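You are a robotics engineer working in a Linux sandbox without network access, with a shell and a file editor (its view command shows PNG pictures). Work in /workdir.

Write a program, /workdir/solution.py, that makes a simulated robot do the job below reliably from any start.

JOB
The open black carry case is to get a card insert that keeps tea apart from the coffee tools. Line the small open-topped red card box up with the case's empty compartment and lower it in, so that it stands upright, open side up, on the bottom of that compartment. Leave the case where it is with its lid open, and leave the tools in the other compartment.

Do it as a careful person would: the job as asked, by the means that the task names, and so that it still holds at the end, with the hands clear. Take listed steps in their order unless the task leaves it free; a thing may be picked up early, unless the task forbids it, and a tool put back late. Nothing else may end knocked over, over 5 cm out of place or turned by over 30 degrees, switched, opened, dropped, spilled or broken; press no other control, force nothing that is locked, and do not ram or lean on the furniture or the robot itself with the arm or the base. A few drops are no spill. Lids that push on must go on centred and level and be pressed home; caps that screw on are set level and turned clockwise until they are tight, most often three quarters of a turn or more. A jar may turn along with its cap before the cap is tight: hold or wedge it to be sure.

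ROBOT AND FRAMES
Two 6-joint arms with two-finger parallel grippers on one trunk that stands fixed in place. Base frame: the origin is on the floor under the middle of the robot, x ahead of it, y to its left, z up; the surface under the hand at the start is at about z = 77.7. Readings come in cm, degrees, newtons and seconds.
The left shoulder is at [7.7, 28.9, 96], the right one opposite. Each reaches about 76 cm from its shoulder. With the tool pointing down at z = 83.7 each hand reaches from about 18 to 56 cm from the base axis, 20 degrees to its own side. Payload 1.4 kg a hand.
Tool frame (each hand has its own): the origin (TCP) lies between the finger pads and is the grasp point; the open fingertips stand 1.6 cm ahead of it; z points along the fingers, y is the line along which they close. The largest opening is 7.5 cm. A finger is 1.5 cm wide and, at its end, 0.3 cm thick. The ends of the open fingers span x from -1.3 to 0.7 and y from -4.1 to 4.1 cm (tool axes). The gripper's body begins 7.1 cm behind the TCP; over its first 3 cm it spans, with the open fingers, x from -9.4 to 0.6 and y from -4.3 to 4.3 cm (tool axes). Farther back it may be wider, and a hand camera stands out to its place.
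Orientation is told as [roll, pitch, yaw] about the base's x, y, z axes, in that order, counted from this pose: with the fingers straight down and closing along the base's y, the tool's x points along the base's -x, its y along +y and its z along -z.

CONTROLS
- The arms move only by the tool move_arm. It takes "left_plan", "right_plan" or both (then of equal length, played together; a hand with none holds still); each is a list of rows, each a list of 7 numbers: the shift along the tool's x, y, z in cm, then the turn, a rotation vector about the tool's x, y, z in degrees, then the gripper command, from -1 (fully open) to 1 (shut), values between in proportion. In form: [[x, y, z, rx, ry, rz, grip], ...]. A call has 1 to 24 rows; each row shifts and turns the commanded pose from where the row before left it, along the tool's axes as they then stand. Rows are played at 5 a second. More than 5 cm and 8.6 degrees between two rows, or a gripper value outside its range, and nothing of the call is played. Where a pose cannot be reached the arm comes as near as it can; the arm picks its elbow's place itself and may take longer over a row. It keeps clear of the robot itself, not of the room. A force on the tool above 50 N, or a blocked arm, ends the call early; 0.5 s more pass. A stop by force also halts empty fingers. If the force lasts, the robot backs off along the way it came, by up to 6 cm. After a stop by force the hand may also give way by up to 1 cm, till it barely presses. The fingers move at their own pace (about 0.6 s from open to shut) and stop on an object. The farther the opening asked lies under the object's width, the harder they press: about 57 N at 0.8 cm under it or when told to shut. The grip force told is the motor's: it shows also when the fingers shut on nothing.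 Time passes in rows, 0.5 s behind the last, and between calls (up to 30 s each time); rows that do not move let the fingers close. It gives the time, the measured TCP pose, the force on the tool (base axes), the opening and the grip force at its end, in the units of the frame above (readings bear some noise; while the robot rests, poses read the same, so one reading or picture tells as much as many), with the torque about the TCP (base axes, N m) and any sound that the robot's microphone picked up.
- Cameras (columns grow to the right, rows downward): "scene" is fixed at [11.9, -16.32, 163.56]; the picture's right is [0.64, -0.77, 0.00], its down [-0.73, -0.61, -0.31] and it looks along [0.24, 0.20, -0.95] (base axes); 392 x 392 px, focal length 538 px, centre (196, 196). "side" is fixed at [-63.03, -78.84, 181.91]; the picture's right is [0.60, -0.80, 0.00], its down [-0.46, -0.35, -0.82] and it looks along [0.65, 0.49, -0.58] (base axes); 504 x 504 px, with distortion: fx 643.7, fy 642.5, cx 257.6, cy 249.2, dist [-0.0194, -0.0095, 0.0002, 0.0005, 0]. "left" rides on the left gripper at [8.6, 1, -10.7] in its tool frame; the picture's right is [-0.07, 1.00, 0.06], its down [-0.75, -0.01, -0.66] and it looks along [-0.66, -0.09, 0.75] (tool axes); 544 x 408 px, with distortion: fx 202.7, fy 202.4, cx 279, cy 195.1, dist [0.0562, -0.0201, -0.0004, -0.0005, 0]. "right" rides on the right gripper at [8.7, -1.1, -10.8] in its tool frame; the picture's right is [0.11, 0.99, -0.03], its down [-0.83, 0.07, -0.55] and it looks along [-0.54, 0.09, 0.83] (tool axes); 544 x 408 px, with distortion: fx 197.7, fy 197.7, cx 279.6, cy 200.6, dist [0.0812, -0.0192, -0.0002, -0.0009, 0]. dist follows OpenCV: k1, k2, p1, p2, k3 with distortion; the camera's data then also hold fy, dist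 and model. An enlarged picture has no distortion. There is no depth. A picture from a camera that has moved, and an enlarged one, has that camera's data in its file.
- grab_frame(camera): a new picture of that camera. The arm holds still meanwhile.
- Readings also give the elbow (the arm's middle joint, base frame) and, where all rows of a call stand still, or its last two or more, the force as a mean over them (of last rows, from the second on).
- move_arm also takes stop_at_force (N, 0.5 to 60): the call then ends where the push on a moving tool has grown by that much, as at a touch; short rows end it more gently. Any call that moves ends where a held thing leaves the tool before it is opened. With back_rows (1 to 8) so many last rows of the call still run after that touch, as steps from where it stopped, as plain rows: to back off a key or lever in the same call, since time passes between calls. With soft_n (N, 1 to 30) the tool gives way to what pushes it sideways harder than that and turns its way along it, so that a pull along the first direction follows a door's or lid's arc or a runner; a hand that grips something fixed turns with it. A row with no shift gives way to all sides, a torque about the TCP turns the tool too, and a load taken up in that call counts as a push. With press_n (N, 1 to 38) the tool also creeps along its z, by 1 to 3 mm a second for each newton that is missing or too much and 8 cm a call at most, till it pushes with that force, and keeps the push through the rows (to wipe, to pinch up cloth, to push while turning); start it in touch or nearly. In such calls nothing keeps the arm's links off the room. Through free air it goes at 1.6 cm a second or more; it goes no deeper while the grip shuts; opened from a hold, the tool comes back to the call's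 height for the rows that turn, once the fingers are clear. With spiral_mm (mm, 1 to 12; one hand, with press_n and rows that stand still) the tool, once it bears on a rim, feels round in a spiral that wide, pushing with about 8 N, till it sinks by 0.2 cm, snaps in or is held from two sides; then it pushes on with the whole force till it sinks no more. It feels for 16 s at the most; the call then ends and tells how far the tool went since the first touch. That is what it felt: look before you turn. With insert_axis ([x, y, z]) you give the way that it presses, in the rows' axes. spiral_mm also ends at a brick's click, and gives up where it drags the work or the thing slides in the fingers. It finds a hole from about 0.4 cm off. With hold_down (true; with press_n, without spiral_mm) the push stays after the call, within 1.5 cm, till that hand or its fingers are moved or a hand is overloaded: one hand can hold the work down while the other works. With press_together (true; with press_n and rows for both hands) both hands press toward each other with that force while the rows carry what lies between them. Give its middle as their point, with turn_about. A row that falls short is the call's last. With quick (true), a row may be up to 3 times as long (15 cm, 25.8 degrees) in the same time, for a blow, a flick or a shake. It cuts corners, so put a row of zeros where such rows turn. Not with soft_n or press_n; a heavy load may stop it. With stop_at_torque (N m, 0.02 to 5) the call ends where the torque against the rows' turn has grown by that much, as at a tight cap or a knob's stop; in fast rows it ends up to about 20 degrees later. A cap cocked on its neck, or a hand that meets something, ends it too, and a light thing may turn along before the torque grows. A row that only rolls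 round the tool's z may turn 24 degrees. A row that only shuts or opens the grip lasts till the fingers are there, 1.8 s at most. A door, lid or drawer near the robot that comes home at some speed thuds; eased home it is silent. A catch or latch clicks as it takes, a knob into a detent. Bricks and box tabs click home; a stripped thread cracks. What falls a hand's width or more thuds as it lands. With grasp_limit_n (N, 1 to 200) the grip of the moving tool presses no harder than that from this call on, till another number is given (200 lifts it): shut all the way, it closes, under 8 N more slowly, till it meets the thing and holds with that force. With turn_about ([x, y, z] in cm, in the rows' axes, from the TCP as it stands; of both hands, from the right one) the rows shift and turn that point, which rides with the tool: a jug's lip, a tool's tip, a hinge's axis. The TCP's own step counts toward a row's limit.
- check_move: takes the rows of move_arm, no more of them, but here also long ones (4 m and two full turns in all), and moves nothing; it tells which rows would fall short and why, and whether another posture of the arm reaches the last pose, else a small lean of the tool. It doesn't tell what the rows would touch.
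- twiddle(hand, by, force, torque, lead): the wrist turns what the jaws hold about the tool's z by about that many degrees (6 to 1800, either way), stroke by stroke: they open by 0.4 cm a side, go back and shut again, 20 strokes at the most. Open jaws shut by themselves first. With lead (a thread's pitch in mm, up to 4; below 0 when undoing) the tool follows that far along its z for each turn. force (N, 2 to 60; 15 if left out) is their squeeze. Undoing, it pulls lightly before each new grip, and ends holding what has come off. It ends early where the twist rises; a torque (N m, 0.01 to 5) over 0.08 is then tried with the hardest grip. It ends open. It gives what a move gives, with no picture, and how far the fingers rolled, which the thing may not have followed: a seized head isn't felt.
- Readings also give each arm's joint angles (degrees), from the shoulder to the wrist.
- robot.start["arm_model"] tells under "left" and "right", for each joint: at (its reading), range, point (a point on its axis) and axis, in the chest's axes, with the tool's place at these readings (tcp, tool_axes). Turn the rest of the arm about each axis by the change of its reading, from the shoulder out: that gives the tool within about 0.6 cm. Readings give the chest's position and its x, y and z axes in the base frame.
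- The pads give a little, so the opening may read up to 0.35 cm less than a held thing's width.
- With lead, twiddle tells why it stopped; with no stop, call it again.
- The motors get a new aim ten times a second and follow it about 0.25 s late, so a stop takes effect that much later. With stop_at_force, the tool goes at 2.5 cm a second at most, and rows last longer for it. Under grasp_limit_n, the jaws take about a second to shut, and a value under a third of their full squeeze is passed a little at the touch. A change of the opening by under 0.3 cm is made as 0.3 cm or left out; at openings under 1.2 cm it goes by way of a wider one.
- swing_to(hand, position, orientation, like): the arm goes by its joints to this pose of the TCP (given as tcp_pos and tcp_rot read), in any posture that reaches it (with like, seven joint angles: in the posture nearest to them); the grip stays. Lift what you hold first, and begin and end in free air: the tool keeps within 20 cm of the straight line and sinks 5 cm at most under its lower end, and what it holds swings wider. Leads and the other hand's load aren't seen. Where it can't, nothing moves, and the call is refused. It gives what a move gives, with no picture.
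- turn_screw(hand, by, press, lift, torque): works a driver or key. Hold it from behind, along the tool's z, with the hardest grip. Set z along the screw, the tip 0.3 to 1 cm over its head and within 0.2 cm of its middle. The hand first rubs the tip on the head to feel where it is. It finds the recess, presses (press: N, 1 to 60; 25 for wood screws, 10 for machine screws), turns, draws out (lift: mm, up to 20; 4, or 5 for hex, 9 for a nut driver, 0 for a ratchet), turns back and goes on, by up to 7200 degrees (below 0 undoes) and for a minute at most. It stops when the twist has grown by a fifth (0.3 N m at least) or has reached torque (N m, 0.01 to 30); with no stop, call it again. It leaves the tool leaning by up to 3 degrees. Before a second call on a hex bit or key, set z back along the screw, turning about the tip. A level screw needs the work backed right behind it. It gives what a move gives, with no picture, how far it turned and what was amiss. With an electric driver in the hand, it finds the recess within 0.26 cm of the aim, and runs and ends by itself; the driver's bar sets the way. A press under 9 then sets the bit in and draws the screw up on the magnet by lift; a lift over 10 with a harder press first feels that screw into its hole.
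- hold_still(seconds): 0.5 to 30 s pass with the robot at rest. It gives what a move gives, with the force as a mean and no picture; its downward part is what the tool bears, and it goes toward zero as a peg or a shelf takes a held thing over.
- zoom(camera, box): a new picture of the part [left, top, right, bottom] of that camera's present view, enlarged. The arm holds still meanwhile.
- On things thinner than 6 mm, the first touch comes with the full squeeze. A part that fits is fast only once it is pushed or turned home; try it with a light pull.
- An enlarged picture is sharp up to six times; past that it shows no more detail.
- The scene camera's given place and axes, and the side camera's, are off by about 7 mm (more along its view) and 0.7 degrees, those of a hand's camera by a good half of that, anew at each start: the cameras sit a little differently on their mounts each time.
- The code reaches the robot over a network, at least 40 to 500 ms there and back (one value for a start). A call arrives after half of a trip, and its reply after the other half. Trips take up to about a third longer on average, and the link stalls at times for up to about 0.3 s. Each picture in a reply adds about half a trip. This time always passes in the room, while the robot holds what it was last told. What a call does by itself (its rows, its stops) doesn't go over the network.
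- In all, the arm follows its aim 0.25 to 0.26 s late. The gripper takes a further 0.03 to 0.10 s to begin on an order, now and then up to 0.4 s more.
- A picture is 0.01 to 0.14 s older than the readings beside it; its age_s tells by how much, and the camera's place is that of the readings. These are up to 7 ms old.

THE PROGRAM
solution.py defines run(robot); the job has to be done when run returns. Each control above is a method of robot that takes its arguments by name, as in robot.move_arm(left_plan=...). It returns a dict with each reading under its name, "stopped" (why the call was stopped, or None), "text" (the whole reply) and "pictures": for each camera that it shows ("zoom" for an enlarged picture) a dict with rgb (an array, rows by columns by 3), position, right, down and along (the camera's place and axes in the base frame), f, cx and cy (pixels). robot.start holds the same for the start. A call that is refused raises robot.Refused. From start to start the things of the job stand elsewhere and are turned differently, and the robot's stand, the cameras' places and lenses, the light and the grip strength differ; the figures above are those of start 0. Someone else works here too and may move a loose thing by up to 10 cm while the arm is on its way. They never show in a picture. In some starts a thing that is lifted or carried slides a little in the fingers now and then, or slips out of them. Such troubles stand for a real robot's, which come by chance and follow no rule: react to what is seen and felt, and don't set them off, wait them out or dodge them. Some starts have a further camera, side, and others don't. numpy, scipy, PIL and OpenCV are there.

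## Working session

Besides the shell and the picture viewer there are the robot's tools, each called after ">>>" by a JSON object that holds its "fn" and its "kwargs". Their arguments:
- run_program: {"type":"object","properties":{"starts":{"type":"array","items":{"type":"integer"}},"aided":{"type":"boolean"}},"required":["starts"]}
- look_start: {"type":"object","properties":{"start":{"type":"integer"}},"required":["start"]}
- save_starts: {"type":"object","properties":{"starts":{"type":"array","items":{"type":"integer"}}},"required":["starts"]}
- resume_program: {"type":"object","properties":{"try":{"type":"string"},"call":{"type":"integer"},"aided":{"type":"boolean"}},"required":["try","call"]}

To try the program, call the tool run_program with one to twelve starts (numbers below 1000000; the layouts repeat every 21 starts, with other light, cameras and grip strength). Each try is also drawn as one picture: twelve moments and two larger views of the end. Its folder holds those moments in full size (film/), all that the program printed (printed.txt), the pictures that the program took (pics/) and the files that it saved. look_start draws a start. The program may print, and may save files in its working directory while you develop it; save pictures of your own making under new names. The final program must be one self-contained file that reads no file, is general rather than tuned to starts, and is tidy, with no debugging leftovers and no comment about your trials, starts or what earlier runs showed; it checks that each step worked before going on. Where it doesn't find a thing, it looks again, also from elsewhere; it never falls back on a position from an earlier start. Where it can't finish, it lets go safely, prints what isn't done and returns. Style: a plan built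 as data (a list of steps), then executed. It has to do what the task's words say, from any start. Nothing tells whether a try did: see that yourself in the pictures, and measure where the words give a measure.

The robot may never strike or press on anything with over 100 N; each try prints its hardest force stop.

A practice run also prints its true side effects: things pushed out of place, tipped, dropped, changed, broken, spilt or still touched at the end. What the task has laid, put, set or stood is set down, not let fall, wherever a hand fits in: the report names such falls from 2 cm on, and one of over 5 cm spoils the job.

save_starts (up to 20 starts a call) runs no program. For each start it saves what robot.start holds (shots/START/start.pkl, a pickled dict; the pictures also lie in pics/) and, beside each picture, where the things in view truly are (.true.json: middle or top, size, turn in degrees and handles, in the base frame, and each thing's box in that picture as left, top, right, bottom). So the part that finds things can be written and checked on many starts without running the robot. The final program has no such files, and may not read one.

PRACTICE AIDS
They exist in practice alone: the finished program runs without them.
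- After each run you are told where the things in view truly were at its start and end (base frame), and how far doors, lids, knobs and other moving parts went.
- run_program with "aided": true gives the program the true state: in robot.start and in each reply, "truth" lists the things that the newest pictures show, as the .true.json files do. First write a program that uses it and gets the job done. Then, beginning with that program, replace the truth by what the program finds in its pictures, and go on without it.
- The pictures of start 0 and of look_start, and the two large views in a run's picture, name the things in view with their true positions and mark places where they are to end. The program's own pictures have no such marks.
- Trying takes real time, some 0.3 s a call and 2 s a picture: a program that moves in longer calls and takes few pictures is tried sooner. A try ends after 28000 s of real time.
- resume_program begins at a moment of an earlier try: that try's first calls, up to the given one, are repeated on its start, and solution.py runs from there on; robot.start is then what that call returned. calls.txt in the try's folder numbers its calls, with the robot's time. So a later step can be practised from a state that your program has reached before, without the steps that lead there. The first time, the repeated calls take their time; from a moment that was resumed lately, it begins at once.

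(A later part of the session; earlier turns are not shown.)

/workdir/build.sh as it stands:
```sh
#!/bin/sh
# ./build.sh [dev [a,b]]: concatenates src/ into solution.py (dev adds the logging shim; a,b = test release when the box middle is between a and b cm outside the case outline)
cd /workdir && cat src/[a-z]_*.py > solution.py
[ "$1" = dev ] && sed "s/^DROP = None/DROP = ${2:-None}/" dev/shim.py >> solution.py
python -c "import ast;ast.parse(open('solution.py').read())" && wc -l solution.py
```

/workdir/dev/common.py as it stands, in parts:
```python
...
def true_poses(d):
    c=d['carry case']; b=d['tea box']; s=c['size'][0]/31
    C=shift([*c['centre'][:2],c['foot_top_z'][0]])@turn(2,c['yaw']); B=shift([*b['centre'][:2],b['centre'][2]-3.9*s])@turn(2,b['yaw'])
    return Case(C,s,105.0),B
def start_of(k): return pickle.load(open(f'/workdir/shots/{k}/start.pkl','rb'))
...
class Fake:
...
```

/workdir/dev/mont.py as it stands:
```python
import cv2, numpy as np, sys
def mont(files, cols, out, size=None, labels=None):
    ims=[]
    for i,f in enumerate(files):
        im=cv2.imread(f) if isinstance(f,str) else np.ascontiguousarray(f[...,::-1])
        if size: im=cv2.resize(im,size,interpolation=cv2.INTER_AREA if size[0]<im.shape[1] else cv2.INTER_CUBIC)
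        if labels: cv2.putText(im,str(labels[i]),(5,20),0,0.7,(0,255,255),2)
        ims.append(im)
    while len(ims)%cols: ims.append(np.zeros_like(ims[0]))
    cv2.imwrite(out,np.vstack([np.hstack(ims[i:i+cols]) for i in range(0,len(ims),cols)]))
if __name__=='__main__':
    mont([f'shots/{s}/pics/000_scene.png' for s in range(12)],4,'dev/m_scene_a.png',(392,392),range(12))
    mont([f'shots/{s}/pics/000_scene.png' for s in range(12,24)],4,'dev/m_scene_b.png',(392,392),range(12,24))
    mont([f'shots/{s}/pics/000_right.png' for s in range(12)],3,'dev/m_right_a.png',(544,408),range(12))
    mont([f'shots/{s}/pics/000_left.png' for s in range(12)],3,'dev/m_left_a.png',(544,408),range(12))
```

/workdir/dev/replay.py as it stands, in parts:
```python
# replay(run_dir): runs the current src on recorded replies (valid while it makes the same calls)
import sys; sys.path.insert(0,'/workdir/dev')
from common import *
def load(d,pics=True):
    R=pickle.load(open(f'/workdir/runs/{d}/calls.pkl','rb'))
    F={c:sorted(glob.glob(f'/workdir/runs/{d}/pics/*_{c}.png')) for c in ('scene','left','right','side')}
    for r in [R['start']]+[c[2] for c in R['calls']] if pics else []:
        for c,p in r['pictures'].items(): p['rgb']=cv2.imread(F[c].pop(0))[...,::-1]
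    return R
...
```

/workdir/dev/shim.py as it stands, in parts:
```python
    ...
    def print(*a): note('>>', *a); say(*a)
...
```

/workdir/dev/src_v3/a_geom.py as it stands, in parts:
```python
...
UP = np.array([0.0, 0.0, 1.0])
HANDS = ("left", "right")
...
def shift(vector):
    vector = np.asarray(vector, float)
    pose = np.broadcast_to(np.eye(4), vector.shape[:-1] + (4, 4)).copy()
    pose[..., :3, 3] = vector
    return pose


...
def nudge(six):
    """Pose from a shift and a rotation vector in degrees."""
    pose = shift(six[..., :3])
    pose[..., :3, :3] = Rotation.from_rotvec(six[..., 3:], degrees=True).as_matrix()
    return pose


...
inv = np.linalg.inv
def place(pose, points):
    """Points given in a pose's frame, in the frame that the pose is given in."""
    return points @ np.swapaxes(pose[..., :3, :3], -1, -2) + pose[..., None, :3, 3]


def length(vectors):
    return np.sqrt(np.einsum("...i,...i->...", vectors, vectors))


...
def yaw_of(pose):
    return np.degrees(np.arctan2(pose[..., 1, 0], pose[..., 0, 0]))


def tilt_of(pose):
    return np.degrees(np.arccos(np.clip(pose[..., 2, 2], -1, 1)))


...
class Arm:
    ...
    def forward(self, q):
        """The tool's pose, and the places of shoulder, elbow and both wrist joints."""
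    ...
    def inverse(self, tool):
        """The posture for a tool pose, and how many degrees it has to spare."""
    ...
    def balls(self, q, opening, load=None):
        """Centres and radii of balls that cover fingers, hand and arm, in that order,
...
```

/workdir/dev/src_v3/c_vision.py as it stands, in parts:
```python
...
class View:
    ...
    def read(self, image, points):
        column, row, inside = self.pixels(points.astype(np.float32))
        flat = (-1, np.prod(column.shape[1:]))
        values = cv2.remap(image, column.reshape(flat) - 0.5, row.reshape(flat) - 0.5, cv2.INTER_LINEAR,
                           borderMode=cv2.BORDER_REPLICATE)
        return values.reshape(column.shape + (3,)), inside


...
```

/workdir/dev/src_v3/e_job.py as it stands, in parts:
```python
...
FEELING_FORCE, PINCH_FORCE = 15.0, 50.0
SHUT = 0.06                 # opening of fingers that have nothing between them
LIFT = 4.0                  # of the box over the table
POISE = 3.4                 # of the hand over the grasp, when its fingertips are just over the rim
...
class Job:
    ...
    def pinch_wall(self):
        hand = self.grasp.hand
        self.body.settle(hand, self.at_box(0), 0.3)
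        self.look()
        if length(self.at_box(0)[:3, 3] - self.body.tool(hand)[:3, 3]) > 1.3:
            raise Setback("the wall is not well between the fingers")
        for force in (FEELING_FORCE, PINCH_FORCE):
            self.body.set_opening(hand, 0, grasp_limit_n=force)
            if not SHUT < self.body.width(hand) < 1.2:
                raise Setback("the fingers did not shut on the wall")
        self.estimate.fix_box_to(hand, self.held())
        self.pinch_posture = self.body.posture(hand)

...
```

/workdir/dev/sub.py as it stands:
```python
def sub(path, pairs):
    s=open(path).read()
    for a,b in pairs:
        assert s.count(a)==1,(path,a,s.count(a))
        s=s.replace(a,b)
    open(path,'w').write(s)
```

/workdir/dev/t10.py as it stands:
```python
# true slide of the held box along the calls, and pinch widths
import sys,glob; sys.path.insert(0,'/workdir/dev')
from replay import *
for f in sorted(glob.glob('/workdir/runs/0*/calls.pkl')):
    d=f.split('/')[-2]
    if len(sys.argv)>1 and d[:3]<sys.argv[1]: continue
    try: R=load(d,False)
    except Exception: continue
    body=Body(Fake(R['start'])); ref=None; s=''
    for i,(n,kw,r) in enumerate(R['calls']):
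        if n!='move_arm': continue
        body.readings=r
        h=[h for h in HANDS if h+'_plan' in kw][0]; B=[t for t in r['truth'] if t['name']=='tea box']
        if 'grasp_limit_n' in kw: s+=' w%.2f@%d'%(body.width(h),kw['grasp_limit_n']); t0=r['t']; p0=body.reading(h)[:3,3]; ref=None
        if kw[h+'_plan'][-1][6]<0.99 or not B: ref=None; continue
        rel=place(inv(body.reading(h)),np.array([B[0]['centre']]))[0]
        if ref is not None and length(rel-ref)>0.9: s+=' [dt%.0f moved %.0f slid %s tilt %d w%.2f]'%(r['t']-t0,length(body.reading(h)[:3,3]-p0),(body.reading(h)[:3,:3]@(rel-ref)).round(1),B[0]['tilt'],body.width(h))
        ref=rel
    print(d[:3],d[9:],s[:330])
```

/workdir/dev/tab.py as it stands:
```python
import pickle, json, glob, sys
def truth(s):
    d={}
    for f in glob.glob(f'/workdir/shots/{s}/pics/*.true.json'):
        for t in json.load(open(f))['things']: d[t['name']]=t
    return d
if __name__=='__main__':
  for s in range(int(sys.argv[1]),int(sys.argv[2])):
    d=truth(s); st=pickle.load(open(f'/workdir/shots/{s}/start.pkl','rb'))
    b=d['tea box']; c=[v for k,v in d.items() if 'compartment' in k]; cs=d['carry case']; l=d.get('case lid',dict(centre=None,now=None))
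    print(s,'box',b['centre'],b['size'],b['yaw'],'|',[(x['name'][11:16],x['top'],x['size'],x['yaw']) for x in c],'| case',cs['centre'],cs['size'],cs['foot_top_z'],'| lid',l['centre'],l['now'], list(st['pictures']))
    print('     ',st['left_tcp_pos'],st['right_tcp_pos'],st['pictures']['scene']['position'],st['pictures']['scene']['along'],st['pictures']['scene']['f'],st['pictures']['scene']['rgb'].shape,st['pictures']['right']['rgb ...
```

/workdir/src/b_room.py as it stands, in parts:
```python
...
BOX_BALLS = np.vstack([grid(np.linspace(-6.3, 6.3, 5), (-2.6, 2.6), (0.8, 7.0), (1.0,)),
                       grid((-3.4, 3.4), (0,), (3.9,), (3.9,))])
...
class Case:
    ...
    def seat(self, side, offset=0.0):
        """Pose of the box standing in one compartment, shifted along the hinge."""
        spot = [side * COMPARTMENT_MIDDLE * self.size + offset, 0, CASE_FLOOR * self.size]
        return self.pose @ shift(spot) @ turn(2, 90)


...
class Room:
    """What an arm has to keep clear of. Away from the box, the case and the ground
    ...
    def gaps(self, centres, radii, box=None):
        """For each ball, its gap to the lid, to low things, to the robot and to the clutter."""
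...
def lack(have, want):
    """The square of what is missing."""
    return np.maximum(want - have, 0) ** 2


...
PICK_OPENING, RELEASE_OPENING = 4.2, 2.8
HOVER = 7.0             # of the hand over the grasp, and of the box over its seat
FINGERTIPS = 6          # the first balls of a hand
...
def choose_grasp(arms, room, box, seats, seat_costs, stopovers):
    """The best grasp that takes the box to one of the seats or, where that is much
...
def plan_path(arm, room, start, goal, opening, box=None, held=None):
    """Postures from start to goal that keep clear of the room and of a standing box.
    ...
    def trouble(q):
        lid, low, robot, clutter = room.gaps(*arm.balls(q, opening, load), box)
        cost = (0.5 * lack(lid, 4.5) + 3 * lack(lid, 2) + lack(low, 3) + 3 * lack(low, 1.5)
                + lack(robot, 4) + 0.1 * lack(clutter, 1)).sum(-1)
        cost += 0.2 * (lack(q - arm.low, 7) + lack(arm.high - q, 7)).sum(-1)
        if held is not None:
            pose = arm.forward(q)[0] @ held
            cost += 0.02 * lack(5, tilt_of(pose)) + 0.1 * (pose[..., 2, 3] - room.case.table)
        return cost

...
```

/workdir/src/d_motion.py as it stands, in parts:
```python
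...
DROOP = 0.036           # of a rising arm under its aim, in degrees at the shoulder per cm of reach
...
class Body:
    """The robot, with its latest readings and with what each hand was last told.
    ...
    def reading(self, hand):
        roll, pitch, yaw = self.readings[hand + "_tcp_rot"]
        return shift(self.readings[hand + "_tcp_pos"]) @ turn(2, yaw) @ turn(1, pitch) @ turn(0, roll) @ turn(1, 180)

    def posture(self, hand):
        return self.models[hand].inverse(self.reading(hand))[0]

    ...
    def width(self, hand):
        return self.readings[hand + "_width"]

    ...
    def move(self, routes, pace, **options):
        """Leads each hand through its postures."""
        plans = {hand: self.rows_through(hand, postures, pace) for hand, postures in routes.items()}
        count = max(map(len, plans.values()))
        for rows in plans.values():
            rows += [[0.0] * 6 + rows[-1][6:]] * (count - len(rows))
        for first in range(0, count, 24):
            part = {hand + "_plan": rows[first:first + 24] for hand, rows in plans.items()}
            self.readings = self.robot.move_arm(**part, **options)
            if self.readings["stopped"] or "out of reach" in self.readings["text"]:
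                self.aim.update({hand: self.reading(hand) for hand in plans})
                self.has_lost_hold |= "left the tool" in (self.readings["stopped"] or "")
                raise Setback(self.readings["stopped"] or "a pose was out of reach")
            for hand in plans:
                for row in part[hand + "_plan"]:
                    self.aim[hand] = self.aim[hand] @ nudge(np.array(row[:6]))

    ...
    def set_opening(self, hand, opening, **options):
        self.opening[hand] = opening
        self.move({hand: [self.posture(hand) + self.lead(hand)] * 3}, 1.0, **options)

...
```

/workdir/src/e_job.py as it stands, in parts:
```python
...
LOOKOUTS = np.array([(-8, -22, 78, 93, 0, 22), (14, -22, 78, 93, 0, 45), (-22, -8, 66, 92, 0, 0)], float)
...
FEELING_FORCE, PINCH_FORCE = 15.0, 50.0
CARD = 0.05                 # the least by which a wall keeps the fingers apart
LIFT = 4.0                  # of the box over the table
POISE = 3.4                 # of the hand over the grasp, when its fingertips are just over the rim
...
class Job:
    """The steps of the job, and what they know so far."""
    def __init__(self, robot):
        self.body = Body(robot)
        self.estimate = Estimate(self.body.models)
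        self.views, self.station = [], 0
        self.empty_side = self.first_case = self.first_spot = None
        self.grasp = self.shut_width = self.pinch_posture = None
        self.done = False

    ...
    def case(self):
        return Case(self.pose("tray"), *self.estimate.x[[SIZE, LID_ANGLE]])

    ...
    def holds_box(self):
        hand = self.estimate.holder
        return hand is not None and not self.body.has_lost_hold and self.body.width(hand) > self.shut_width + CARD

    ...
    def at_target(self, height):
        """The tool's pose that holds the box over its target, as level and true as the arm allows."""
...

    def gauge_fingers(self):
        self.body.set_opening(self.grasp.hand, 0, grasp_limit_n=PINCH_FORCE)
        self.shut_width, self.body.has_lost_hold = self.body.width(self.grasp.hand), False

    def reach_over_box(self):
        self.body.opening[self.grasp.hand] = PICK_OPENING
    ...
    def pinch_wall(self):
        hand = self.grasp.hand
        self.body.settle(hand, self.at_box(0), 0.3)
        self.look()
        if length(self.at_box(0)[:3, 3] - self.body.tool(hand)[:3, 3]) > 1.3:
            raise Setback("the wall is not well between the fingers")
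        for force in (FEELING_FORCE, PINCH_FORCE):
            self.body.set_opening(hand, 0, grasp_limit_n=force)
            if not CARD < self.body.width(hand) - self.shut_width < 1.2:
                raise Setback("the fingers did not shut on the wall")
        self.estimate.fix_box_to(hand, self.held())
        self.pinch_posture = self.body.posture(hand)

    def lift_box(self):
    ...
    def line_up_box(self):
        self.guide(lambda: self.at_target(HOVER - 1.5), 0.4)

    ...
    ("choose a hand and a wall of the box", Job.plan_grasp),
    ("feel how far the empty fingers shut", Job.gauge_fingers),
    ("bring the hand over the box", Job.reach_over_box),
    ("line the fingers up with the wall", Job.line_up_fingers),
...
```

>>> {"fn": "run_program", "kwargs": {"starts": [205,208,210,211,214], "aided": true}}

```text
start 205: the program ran to its end; ended at 90 s after 67 calls; force stops 0; side effects: none; picture: runs/023_start205/film.png
truly, at the start (base frame, cm): tea box middle [52.2, -9.3, 82.6], turned -176.0 degrees; carry case right compartment top [60.6, 13.3, 79.3], turned -103.0 degrees; zip slider middle [53.7, 35.7, 83.2], slid to 24.12 (shut 0.0, open 24.1); carry case middle [62.5, 21.2, 81.2], turned -103.0 degrees; coffee scoop middle [60.3, 29.6, 80.6], turned -96.0 degrees; dosing funnel middle [68.0, 28.4, 81.2], turned -101.0 degrees
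truly, at the end (base frame, cm): tea box middle [60.7, 13.4, 83.4], turned 167.0 degrees; carry case right compartment top [60.6, 13.3, 79.3], turned -103.0 degrees; zip slider middle [53.7, 35.7, 83.2], slid to 24.12 (shut 0.0, open 24.1); glass carafe middle [55.3, -51.2, 87.4], turned -126.0 degrees
truly, parts that move: zip slider slides from 0 (shut) to 241 (open) mm: 241.2 at the start, 241.2 to 241.2 on the way, 241.2 at the end; golden syrup bottle flip lid turns from 0 (shut) to 150 (open) degrees: -0 at the start, -0 to -0 on the way, -0 at the end; case lid turns from 0 (shut) to 105 (open) degrees: 105 at the start, 105 to 105 on the way, 105 at the end; press piston slides from -1 (shut) to 89 (open) mm: -0 at the start, -0 to -0 on the way, -0 at the end; press lever turns from 0 (shut) to 110 (open) degrees: -0 at the start, -0 to -0 on the way, -0 at the end; dial turns from 0 (shut) to 355 (open) degrees: 0 at the start, 0 to 0 on the way, 0 at the end
The box stands upright in the empty compartment.
Done.

start 208: the program ran to its end; ended at 126 s after 75 calls; force stops 0; side effects: none; picture: runs/023_start208/film.png
truly, at the start (base frame, cm): tea box middle [51.9, -13.7, 82.2], turned -145.0 degrees; carry case right compartment top [67.1, 7.8, 79.0], turned 3.0 degrees; glass carafe middle [55.7, -59.4, 87.0], turned -43.0 degrees; dosing funnel middle [50.7, 10.4, 80.6], turned 6.0 degrees; coffee scoop middle [51.8, 2.8, 80.1], turned 11.0 degrees; case lid middle [58.2, 23.9, 93.3], turned to 105.0 degrees (shut 0.0, open 105.0); zip slider middle [47.9, -5.2, 82.8], slid to 23.87 (shut 0.0, open 23.9); long spoon middle [50.9, -69.5, 78.9], turned -46.0 degrees; tamping mat middle [48.7, -78.2, 78.3], turned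 -103.0 degrees; coffee tamper middle [50.2, -79.1, 80.9], turned -93.0 degrees; carry case middle [59.1, 7.3, 80.8], turned 3.0 degrees; coffee leveller middle [46.8, -84.6, 80.4], turned -93.0 degrees; cream pot lid middle [68.4, -67.5, 82.1], turned -128.0 degrees; cream pot middle [68.4, -67.5, 80.2], turned -128.0 degrees; steel milk jug middle [56.1, 45.5, 84.1], turned 159.0 degrees
truly, at the end (base frame, cm): tea box middle [67.1, 7.5, 83.0], turned -87.0 degrees; carry case right compartment top [67.1, 7.8, 79.0], turned 3.0 degrees; case lid middle [58.2, 23.9, 93.3], turned to 105.0 degrees (shut 0.0, open 105.0); zip slider middle [47.9, -5.2, 82.8], slid to 23.87 (shut 0.0, open 23.9); dosing funnel middle [50.7, 10.4, 80.6], turned 6.0 degrees; steel milk jug middle [56.1, 45.5, 84.1], turned 159.0 degrees
truly, parts that move: case lid turns from 0 (shut) to 105 (open) degrees: 105 at the start, 105 to 105 on the way, 105 at the end; zip slider slides from 0 (shut) to 239 (open) mm: 238.7 at the start, 238.7 to 238.7 on the way, 238.7 at the end; press piston slides from -1 (shut) to 88 (open) mm: -0 at the start, -0 to -0 on the way, -0 at the end; press lever turns from 0 (shut) to 110 (open) degrees: -0 at the start, -0 to -0 on the way, -0 at the end; mill crank turns from 0 (shut) to 360 (open) degrees: -0 at the start, -0 to -0 on the way, -0 at the end
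The box stands upright in the empty compartment.
Done.

start 210: the program ran to its end; ended at 93 s after 69 calls; force stops 0; side effects: none; picture: runs/023_start210/film.png
truly, at the start (base frame, cm): tea box middle [39.4, -21.5, 81.7], turned 52.0 degrees; carry case right compartment top [40.8, 5.2, 78.5], turned -169.0 degrees; carry case middle [48.7, 6.8, 80.3], turned -169.0 degrees; case lid middle [52.0, -9.5, 92.9], turned to 105.0 degrees (shut 0.0, open 105.0); dosing funnel middle [57.5, 4.9, 80.2], turned -166.0 degrees; coffee scoop middle [55.4, 12.4, 79.6], turned -161.0 degrees; zip slider middle [58.1, 20.8, 82.3], slid to 23.93 (shut 0.0, open 23.9); press lever middle [60.5, -42.5, 103.1], turned to -0.0 degrees (shut 0.0, open 110.0); brew cylinder middle [64.5, -36.7, 94.0], turned -124.0 degrees; filter basket middle [64.1, -34.1, 89.7], turned 107.0 degrees; lever espresso press middle [62.1, -40.4, 91.8], turned -125.0 degrees; cut glass bowl middle [63.8, -36.3, 81.8], turned -97.0 degrees; rubber cup pad middle [64.4, -37.1, 78.6], turned -125.0 degrees; glass carafe middle [37.2, -63.8, 86.5], turned -62.0 degrees; dial middle [66.7, 32.8, 82.6], turned to 0.0 degrees (shut 0.0, open 355.0); kitchen timer middle [66.7, 32.8, 79.5], turned -110.0 degrees
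truly, at the end (base frame, cm): tea box middle [41.3, 5.3, 82.5], turned 102.0 degrees; carry case right compartment top [40.8, 5.2, 78.5], turned -169.0 degrees; case lid middle [52.0, -9.5, 92.9], turned to 105.0 degrees (shut 0.0, open 105.0); press lever middle [60.5, -42.5, 103.1], turned to -0.0 degrees (shut 0.0, open 110.0); press piston middle [64.8, -36.4, 95.3], slid to -0.0 (shut -0.1, open 8.9); brew cylinder middle [64.5, -36.7, 94.0], turned -124.0 degrees; zip slider middle [58.1, 20.8, 82.3], slid to 23.93 (shut 0.0, open 23.9); filter basket middle [64.1, -34.1, 89.7], turned 107.0 degrees; carry case middle [48.7, 6.8, 80.3], turned -169.0 degrees
truly, parts that move: case lid turns from 0 (shut) to 105 (open) degrees: 105 at the start, 105 to 105 on the way, 105 at the end; zip slider slides from 0 (shut) to 239 (open) mm: 239.3 at the start, 239.3 to 239.3 on the way, 239.3 at the end; press lever turns from 0 (shut) to 110 (open) degrees: -0 at the start, -0 to -0 on the way, -0 at the end; dial turns from 0 (shut) to 355 (open) degrees: 0 at the start, 0 to 0 on the way, 0 at the end; press piston slides from -1 (shut) to 89 (open) mm: -0 at the start, -0 to -0 on the way, -0 at the end; mill crank turns from 0 (shut) to 360 (open) degrees: -0 at the start, -0 to -0 on the way, -0 at the end
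The box stands upright in the empty compartment.
Done.

start 211: the program ran to its end; ended at 151 s after 99 calls; force stops 0; side effects: none; picture: runs/023_start211/film.png
truly, at the start (base frame, cm): tea box middle [41.4, -10.3, 74.9], turned -77.0 degrees; carry case right compartment top [52.9, 19.2, 71.9], turned -162.0 degrees; carry case middle [60.0, 21.4, 73.6], turned -162.0 degrees; case lid middle [64.7, 6.6, 85.3], turned to 105.0 degrees (shut 0.0, open 105.0); glass carafe middle [51.8, -52.2, 79.4], turned -118.0 degrees; steel milk jug middle [52.0, -34.8, 76.8], turned -77.0 degrees; dosing funnel middle [68.4, 20.5, 73.4], turned -160.0 degrees; zip slider middle [67.3, 35.3, 75.5], slid to 22.31 (shut 0.0, open 22.3); coffee scoop middle [65.6, 27.2, 72.9], turned -155.0 degrees; dial middle [66.3, 40.0, 75.7], turned to 0.0 degrees (shut 0.0, open 355.0); kitchen timer middle [66.3, 40.0, 72.8], turned -135.0 degrees; tamping mat middle [45.3, -69.8, 71.3], turned -102.0 degrees; long spoon middle [45.6, -64.0, 71.8], turned -52.0 degrees; coffee tamper middle [46.7, -71.4, 73.6], turned -92.0 degrees; press lever middle [69.7, -32.8, 94.8], turned to -0.0 degrees (shut 0.0, open 110.0); lid middle [63.0, -13.7, 90.5], turned -169.0 degrees
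truly, at the end (base frame, cm): tea box middle [53.2, 19.4, 75.7], turned -72.0 degrees; carry case right compartment top [52.9, 19.2, 71.9], turned -162.0 degrees; steel milk jug middle [52.0, -34.8, 76.8], turned -77.0 degrees; lid middle [63.0, -13.7, 90.5], turned -169.0 degrees
truly, parts that move: case lid turns from 0 (shut) to 105 (open) degrees: 105 at the start, 105 to 105 on the way, 105 at the end; zip slider slides from 0 (shut) to 223 (open) mm: 223.1 at the start, 223.1 to 223.1 on the way, 223.1 at the end; dial turns from 0 (shut) to 355 (open) degrees: 0 at the start, 0 to 0 on the way, 0 at the end; press lever turns from 0 (shut) to 110 (open) degrees: -0 at the start, -0 to -0 on the way, -0 at the end; press piston slides from -1 (shut) to 83 (open) mm: -0 at the start, -0 to -0 on the way, -0 at the end; mill crank turns from 0 (shut) to 360 (open) degrees: -0 at the start, -0 to -0 on the way, -0 at the end
Could not carry the box over: stopped in row 4 (left hand): the held thing left the tool; the commanded pose is now the measured one.
The box stands upright in the empty compartment.
Done.

start 214: the program ran to its end; ended at 157 s after 98 calls; force stops 0; side effects: none; picture: runs/023_start214/film.png
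truly, at the start (base frame, cm): tea box middle [41.1, -20.8, 75.5], turned -60.0 degrees; carry case right compartment top [50.0, 14.7, 72.5], turned -166.0 degrees; golden syrup bottle flip lid middle [61.9, -13.0, 88.1], turned to -0.0 degrees (shut 0.0, open 150.0); case lid middle [60.9, 1.4, 85.8], turned to 105.0 degrees (shut 0.0, open 105.0); golden syrup bottle middle [61.9, -13.0, 79.7], turned 98.0 degrees; press lever middle [64.3, -35.4, 95.3], turned to -0.0 degrees (shut 0.0, open 110.0); press piston middle [66.9, -29.0, 88.2], slid to -0.0 (shut -0.1, open 8.2); brew cylinder middle [66.7, -29.3, 86.9], turned -111.0 degrees; filter basket middle [65.8, -27.0, 82.9], turned 120.0 degrees; carry case middle [57.3, 16.4, 74.2], turned -166.0 degrees; lever espresso press middle [65.3, -33.1, 84.9], turned -112.0 degrees; cut glass bowl middle [65.2, -31.6, 75.5], turned -83.0 degrees
truly, at the end (base frame, cm): tea box middle [50.5, 14.9, 76.3], turned -76.0 degrees; carry case right compartment top [50.0, 14.7, 72.5], turned -166.0 degrees; press lever middle [64.3, -35.4, 95.3], turned to -0.0 degrees (shut 0.0, open 110.0); golden syrup bottle flip lid middle [61.9, -13.0, 88.1], turned to -0.0 degrees (shut 0.0, open 150.0); glass carafe middle [42.1, -53.7, 80.0], turned -94.0 degrees
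truly, parts that move: golden syrup bottle flip lid turns from 0 (shut) to 150 (open) degrees: -0 at the start, -0 to -0 on the way, -0 at the end; case lid turns from 0 (shut) to 105 (open) degrees: 105 at the start, 105 to 105 on the way, 105 at the end; press lever turns from 0 (shut) to 110 (open) degrees: -0 at the start, -0 to -0 on the way, -0 at the end; press piston slides from -1 (shut) to 82 (open) mm: -0 at the start, -0 to -0 on the way, -0 at the end; mill crank turns from 0 (shut) to 360 (open) degrees: -0 at the start, -0 to -0 on the way, -0 at the end; dial turns from 0 (shut) to 355 (open) degrees: 0 at the start, 0 to 0 on the way, 0 at the end
Could not line the fingers up with the wall: the box is not where it was.
The box stands upright in the empty compartment.
Done.
```

```bash
cd /workdir; for k in 205 208 210 211 214; do echo "== $k"; grep "aside" runs/023_start$k/log.txt | awk '{printf "(%s %s) ", $2,$4}'; echo; grep "carry_box\|grasp " runs/023_start$k/log.txt | grep -v plan_grasp | cut -c1-120; done; python dev/t10.py 023
```

```text
== 205
(7.5 -2.1) (5.6 -2.1) (4.3 -2.1) (3.7 -2.0) (1.7 1.7) (-9.9 2.6) 
     grasp left 4.0 [0.51 3.06 7.26] lean 50 to [ 7.89 -0.    0.83]
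carry_box      #39 t 62 cpu 24 true [ 8.63 -0.47 12.1 ] yaw 0 tilt 1 foot 7.9 | err [-0.15  0.16 -0.26] 0.1 tilt 1 | l w
== 208
(2.6 -2.2) (2.4 -2.1) (2.4 -2.2) (2.2 0.8) (-1.3 2.3) (-10.5 2.8) 
     grasp left 11.6 [-6.8   0.32  7.63] lean 50 to [7.95 0.   0.84]
carry_box      #40 t 76 cpu 24 true [ 6.91  0.04 12.6 ] yaw 0 tilt 3 foot 8.2 | err [ 0.21 -0.13  0.22] -0.8 tilt 3 | l 
== 210
(10.7 -2.3) (10.7 -1.8) (6.6 1.9) (6.0 6.3) (5.1 7.0) (-4.6 0.8) 
     grasp right 3.0 [ 6.76 -0.7   7.58] lean 16 to [ 7.91 -0.    0.83]
carry_box      #39 t 61 cpu 22 true [ 7.67  0.14 10.5 ] yaw 0 tilt 5 foot 6.2 | err [-0.03 -0.08  0.18] -0.1 tilt 3 | r 
== 211
(9.0 -1.2) (6.3 -1.5) (4.6 -1.5) (3.7 -0.9) (2.1 1.0) (-1.2 3.5) (-10.0 4.2) 
     grasp left 0.2 [-0.57 -2.87  6.72] lean 20 to [ 7.39 -0.    0.78]
carry_box      #30 t 54 cpu 22 true [26.3  18.16  3.8 ] yaw -11 tilt 0 foot 0.0 | err [-1.51 -0.63  4.12] -1.0 tilt 4 | 
     grasp left 0.0 [-0.94 -2.87  6.72] lean 10 to [ 7.38 -0.    0.78]
carry_box      #71 t 120 cpu 43 true [ 7.24  0.28 13.  ] yaw 1 tilt 3 foot 9.0 | err [0.09 0.09 0.26] 0.1 tilt 3 | l w 0
== 214
(19.8 -1.6) (15.6 -1.4) (11.2 -1.4) (6.3 -1.2) (3.0 -0.1) (-3.2 2.9) (-8.8 3.7) 
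     grasp left 1.5 [ 0.1  -2.85  6.68] lean 40 to [7.35 0.   0.77]
     grasp left 5.0 [ 0.51 -2.85  6.66] lean 50 to [7.33 0.   0.77]
carry_box      #68 t 122 cpu 43 true [ 7.25 -0.26 12.9 ] yaw -1 tilt 2 foot 8.9 | err [0.04 0.27 0.16] 0.6 tilt 2 | l w 
023 205  w0.00@50 w0.31@15 w0.25@50
023 208  w0.00@50 w0.27@15 w0.23@50
023 210  w0.00@50 w0.25@15 w0.22@50 [dt11 moved 19 slid [ 0.1 -0.1 -0.9] tilt 7 w0.22]
023 211  w0.00@50 w0.48@15 w0.48@50 [dt9 moved 9 slid [-1.3 -0.9 -4.3] tilt 0 w0.00] w0.00@50 w0.48@15 w0.42@50
023 214  w0.00@50 w0.00@50 w0.26@15 w0.23@50
```

```bash
cd /workdir && cat > dev/t11.py <<'E'
import sys,glob,re; sys.path.insert(0,'/workdir/dev')
from replay import *
out=[]
for f in sorted(glob.glob('/workdir/runs/0*/calls.pkl')):
    d=f.split('/')[-2]
    if d[:3]>'022': continue
    try: R=load(d,False)
    except Exception: continue
    log=open(f.replace('calls.pkl','log.txt')).read()
    ends={int(m[1]):float(m[2]) for m in re.finditer(r'carry_box +#(\d+).*foot (\S+) .*\n(?!>>)',log)}
    body=Body(Fake(R['start'])); s=[t for t in R['start']['truth'] if t['name']=='carry case'][0]['size'][0]/31
    for i,(n,kw,r) in enumerate(R['calls']):
        if n!='move_arm': continue
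        body.readings=r
        for h in HANDS:
            if h+'_plan' not in kw: continue
            for row in kw[h+'_plan']: body.aim[h]=body.aim[h]@nudge(np.array(row[:6]))
            if r['stopped']: body.aim[h]=body.reading(h)
            if i+4 in ends:
                sag=(body.aim[h]-body.reading(h))[2,3]; re_=length((body.reading(h)[:3,3]-body.models[h].foot)[:2]); ff=np.radians(DROOP*re_)*re_
                out.append((re_,sag,ends[i+4]-7-.8*s+sag,ends[i+4]-7-.8*s+ff))
A=np.array(sorted(out)); print(A.T.round(1)); print(A.mean(0),A.std(0))
E
python dev/t11.py
```

```text
[[34.3 38.2 40.5 40.8 41.  41.5 44.8 44.9 45.1 45.2 45.2 45.4 45.5 47.  47.  47.2 49.7 51.1 52.1 52.2 52.4 53.6 54.  54.1 54.4 55.3 56.2 57.1 57.3 57.4 57.4 57.7 62.1 62.1 62.1 62.1 62.3 62.4]
 [ 0.9  0.8  0.4  0.8 -0.   0.8  0.5  0.3  0.3  0.2  0.3  0.3 -0.5  1.1  0.2  1.   0.3 -0.3  0.3  0.7  0.6  0.2  0.5  0.4  0.4  0.5  1.   1.7  1.4  1.7  1.9  2.   2.2  0.8  1.8  0.5  0.7  0.6]
 [ 0.2  0.4  0.  -0.5 -1.  -0.6 -0.3 -1.2  0.6  0.6 -0.8 -1.2 -0.3  0.2 -0.   0.4 -0.1  0.  -0.1 -0.1 -0.7 -1.8 -1.5 -0.9 -1.2 -0.5 -1.1 -0.4 -0.1 -0.3 -0.1 -0.1 -0.4 -2.1  0.1 -1.3 -1.1 -1.1]
 [ 0.1  0.6  0.7 -0.2  0.1 -0.3  0.5 -0.2  1.6  1.7  0.3 -0.2  1.6  0.4  1.1  0.8  1.1  2.   1.4  1.   0.4 -0.2 -0.1  0.5  0.3  0.9 -0.1 -0.   0.5  0.   0.  -0.  -0.1 -0.5  0.7  0.6  0.7  0.8]]
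[51.01  0.71 -0.48  0.48] [7.57 0.62 0.65 0.62]
```

```bash
cd /workdir && python - <<'E'
import sys; sys.path.insert(0,'dev')
from sub import sub
sub('src/e_job.py',[
('''CARD = 0.05                 # the least by which a wall keeps the fingers apart
''','''SHUT = 0.06                 # opening of fingers that have nothing between them
'''),
('''        self.empty_side = self.first_case = self.first_spot = None
        self.grasp = self.shut_width = self.pinch_posture = None
''','''        self.empty_side = self.first_case = self.first_spot = self.grasp = self.pinch_posture = None
'''),
('self.shut_width + CARD','SHUT'),
('''    def gauge_fingers(self):
        self.body.set_opening(self.grasp.hand, 0, grasp_limit_n=PINCH_FORCE)
        self.shut_width, self.body.has_lost_hold = self.body.width(self.grasp.hand), False

''',''),
('if not CARD < self.body.width(hand) - self.shut_width < 1.2:','if not SHUT < self.body.width(hand) < 1.2:'),
('''    ("feel how far the empty fingers shut", Job.gauge_fingers),
''',''),
('''        self.pinch_posture = self.body.posture(hand)
''','''        self.pinch_posture, self.body.has_lost_hold = self.body.posture(hand), False
'''),
('self.at_target(HOVER - 1.5)','self.at_target(HOVER - 2.5)'),
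])
sub('src/b_room.py',[('HOVER = 7.0 ','HOVER = 8.0 '),('lack(low, 3) + 3 * lack(low, 1.5)','lack(low, 4) + 3 * lack(low, 2)')])
E
cat dev/t7.py; python dev/t7.py "range(21)" 2>&1 | cut -c1-150
```

```text
import sys; sys.path.insert(0,'/workdir/dev')
from common import *
rng=np.random.default_rng(5); offs=np.linspace(-1.6,1.6,5)
for k in eval(sys.argv[1]):
    b=Body(Fake(start_of(k))); case,B0=true_poses(truth(k)); o=f'{k}:'
    look=lambda h:LOOKOUTS[0]*(b.arms[h].side,1,1,1,b.arms[h].side,b.arms[h].side)
    for rep in range(6):
        while True:
            B=shift(np.r_[rng.uniform(-2,7),rng.uniform(-8,8),0]*(rep>2))@B0; room=Room(case,[B0[:3,3]]); c=place(B,BOX_BALLS[:,:3]*case.size)
            if rep<3 or outline_distance(place(inv(case.pose),c)/case.size-(0,2,0),(15.5,12.5)).min()>2: break
        for h in HANDS: b.arms[h].error=rng.normal(0,1,6)*JOINT_DOUBT
        g=choose_grasp(b.arms,room,B,[case.seat(1,x) for x in offs],offs**2,stopovers_near(room,B0[:3,3]))
        if g.cost>90: o+=' NONE'; continue
        a=b.arms[g.hand]; oh=HANDS[g.hand=='left']; r=Room(case,[B0[:3,3]],b.arms[oh].balls(look(oh),7.5)); q=lambda P,z:a.inverse(shift(z*UP)@P@g.tool)[0]
        p,gap=plan_path(a,r,q(g.source,LIFT),q(g.target,HOVER),0,held=inv(g.tool)); P=a.forward(p)[0]@inv(g.tool)
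        o+=' %s%.0f%s/%.1f/%.0f'%(g.hand[0],g.cost,'R' if g.target[2,3]<case.table+.3 else '',gap,P[:,2,3].max()-case.table)
    print(o,flush=True)
0: r3/2.2/14 r3/2.2/14 r3/2.2/15 r3/3.3/10 r5/2.9/10 r20/2.0/16
1: l0/3.5/10 l0/3.7/10 l0/3.1/10 l1/2.8/10 l0/3.6/10 l0/3.1/10
2: l0/3.8/9 l0/3.8/9 l0/3.8/9 l1/3.8/9 l1/3.8/9 l1/3.8/9
3: l5/3.8/9 l5/3.7/9 l5/3.8/9 l5/3.7/9 l5/3.8/9 l9/3.8/9
4: l2/2.4/10 l2/2.5/10 l2/2.7/10 l2/2.8/10 l2/2.9/10 l1/3.0/10
5: l6/3.8/9 l6/3.8/9 l6/3.8/9 l6/3.8/9 l6/3.7/9 l7/3.8/9
6: l0/3.7/9 l0/3.7/9 l0/3.7/9 l1/3.7/9 l0/3.7/9 l0/3.7/9
7: l2/3.8/10 l2/3.8/10 l2/3.8/9 l7/3.8/9 l2/3.8/9 l3/3.7/9
8: r13/3.6/9 r13/3.4/9 r13/3.4/9 r13/3.6/9 r13/3.5/9 r13/3.3/9
9: l1/2.6/9 l1/2.6/9 l1/2.6/9 l1/3.1/9 l2/3.7/9 l4/3.7/9
10: r1/3.8/10 r1/3.8/10 r1/3.7/10 r2/3.8/10 r1/2.0/10 r1/3.8/10
11: l2/3.8/9 l2/3.8/9 l2/3.8/9 r5/2.9/10 r18R/3.8/8 l2/2.1/9
12: l7/3.7/9 l7/3.6/9 l7/3.8/9 r15/3.5/9 r12/3.4/9 r12/3.6/9
13: l0/3.4/9 l0/3.4/9 l0/3.4/9 r1/3.7/9 l0/3.7/9 l1/3.7/9
14: l5/3.8/9 l5/3.8/9 l5/3.8/9 l5/3.5/9 l5/2.7/9 l5/3.8/9
15: l1/3.8/10 l0/3.9/10 l1/3.7/10 l1/3.7/10 l1/3.4/10 l1/2.9/10
16: l4/3.8/10 l4/3.7/10 l4/3.7/10 l4/2.2/10 r17R/3.9/8 l5/3.7/10
17: l1/3.7/10 l3/3.7/10 l0/3.7/10 l0/3.7/10 l2/3.7/10 l7/3.7/10
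18: l1/3.7/9 l1/3.7/9 l0/3.7/9 l0/2.6/9 l2/3.7/9 l4/3.7/9
19: l12/3.1/9 l12/3.1/9 l12/3.1/9 r25R/3.8/8 l22/3.8/9 r25R/3.8/8
20: r11/3.7/9 r10/3.7/9 r11/3.7/9 r8/3.7/9 r8/3.7/9 r8/3.7/9
```

```bash
cd /workdir && cat > dev/t12.py <<'E'
import sys; sys.path.insert(0,'/workdir/dev')
from common import *
offs=np.linspace(-1.6,1.6,5); k=int(sys.argv[1])
b=Body(Fake(start_of(k))); case,B=true_poses(truth(k)); room=Room(case,[B[:3,3]])
look=lambda h:LOOKOUTS[0]*(b.arms[h].side,1,1,1,b.arms[h].side,b.arms[h].side)
g=choose_grasp(b.arms,room,B,[case.seat(1,x) for x in offs],offs**2,[])
a=b.arms[g.hand]; oh=HANDS[g.hand=='left']; r=Room(case,[B[:3,3]],b.arms[oh].balls(look(oh),7.5)); q=lambda P,z:a.inverse(shift(z*UP)@P@g.tool)[0]
p,gap=plan_path(a,r,q(g.source,LIFT),q(g.target,HOVER),0,held=inv(g.tool)); P=a.forward(p)[0]@inv(g.tool)
load=np.c_[place(inv(g.tool),BOX_BALLS[:,:3]*case.size),BOX_BALLS[:,3]]; G=np.array(r.gaps(*a.balls(p,0,load)))
print(a.low,a.high)
for i in range(0,28,2): print(p[i].round(),(P[i,:3,3]-case.table*UP).round(1),'tilt %.0f yaw %.0f'%(tilt_of(P[i]),yaw_of(P[i])),G[:,i].min(-1).round(1),G[:,i].argmin(-1))
E
python dev/t12.py 0
```

```text
[-148.    -88.     15.    -74.23  -75.   -118.  ] [173.   118.   161.23 101.77  75.   118.  ]
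[ 10.   9. 101.  65.  16.  46.] [ 39.4 -21.5   4. ] tilt 0 yaw -128 [ 2.2  3.8 11.6  2.4] [37 36 32 14]
[  9.   5. 104.  67.  20.  48.] [ 38.2 -24.4   4.6] tilt 4 yaw -131 [ 4.4  3.9 11.7  1.3] [37 36 32 14]
[  9.   1. 107.  70.  21.  45.] [ 35.1 -25.2   4.9] tilt 6 yaw -128 [ 4.3  4.  11.5  1.6] [37 36 21 14]
[ 12.  -3. 109.  74.  19.  37.] [ 30.5 -23.6   5.4] tilt 8 yaw -117 [4.3 4.2 8.8 3.3] [37 38 52 14]
[ 18.  -6. 108.  78.  15.  27.] [ 26.3 -20.3   7. ] tilt 10 yaw -100 [4.  5.7 6.2 6.8] [39 38 52 14]
[ 25.  -7. 103.  81.  13.  26.] [ 26.3 -16.6   9.7] tilt 7 yaw -93 [ 4.4  8.1  7.1 10.4] [39 38 52 14]
[31. -5. 96. 85. 13. 28.] [ 26.3 -13.5  12. ] tilt 6 yaw -89 [ 4.3  8.5  7.8 13.9] [11 38 36 14]
[37. -1. 89. 88. 11. 28.] [25.8 -9.1 14.1] tilt 5 yaw -83 [ 4.2 10.4  8.  16.8] [11 38 36 32]
[43.  5. 81. 87.  8. 28.] [25.6 -3.9 14.7] tilt 6 yaw -76 [ 4.2 10.5  8.1 16.7] [10 50 36 32]
[45. 14. 74. 84.  7. 28.] [27.3  0.5 13.1] tilt 7 yaw -74 [ 4.3  7.5  8.3 16.5] [54 54 36 32]
[45. 23. 67. 83.  9. 28.] [30.4  2.7 10.9] tilt 5 yaw -75 [ 4.4  4.9 10.1 16.3] [54 54 36 32]
[44. 30. 59. 84. 10. 28.] [33.3  3.5  9.4] tilt 5 yaw -76 [ 4.4  4.  10.8 16.1] [52 42 32 32]
[43. 36. 51. 86. 12. 28.] [36.5  4.5  9.3] tilt 3 yaw -77 [ 4.5  3.9 10.5 15.9] [52 52 32 32]
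[42. 42. 42. 87. 13. 28.] [39.4  5.   8.8] tilt 1 yaw -78 [ 4.7  4.  10.1 15.7] [52 38 32 32]
```

```bash
cd /workdir && ./build.sh && cp solution.py dev/solution_024.py
```

```text
1408 solution.py
```

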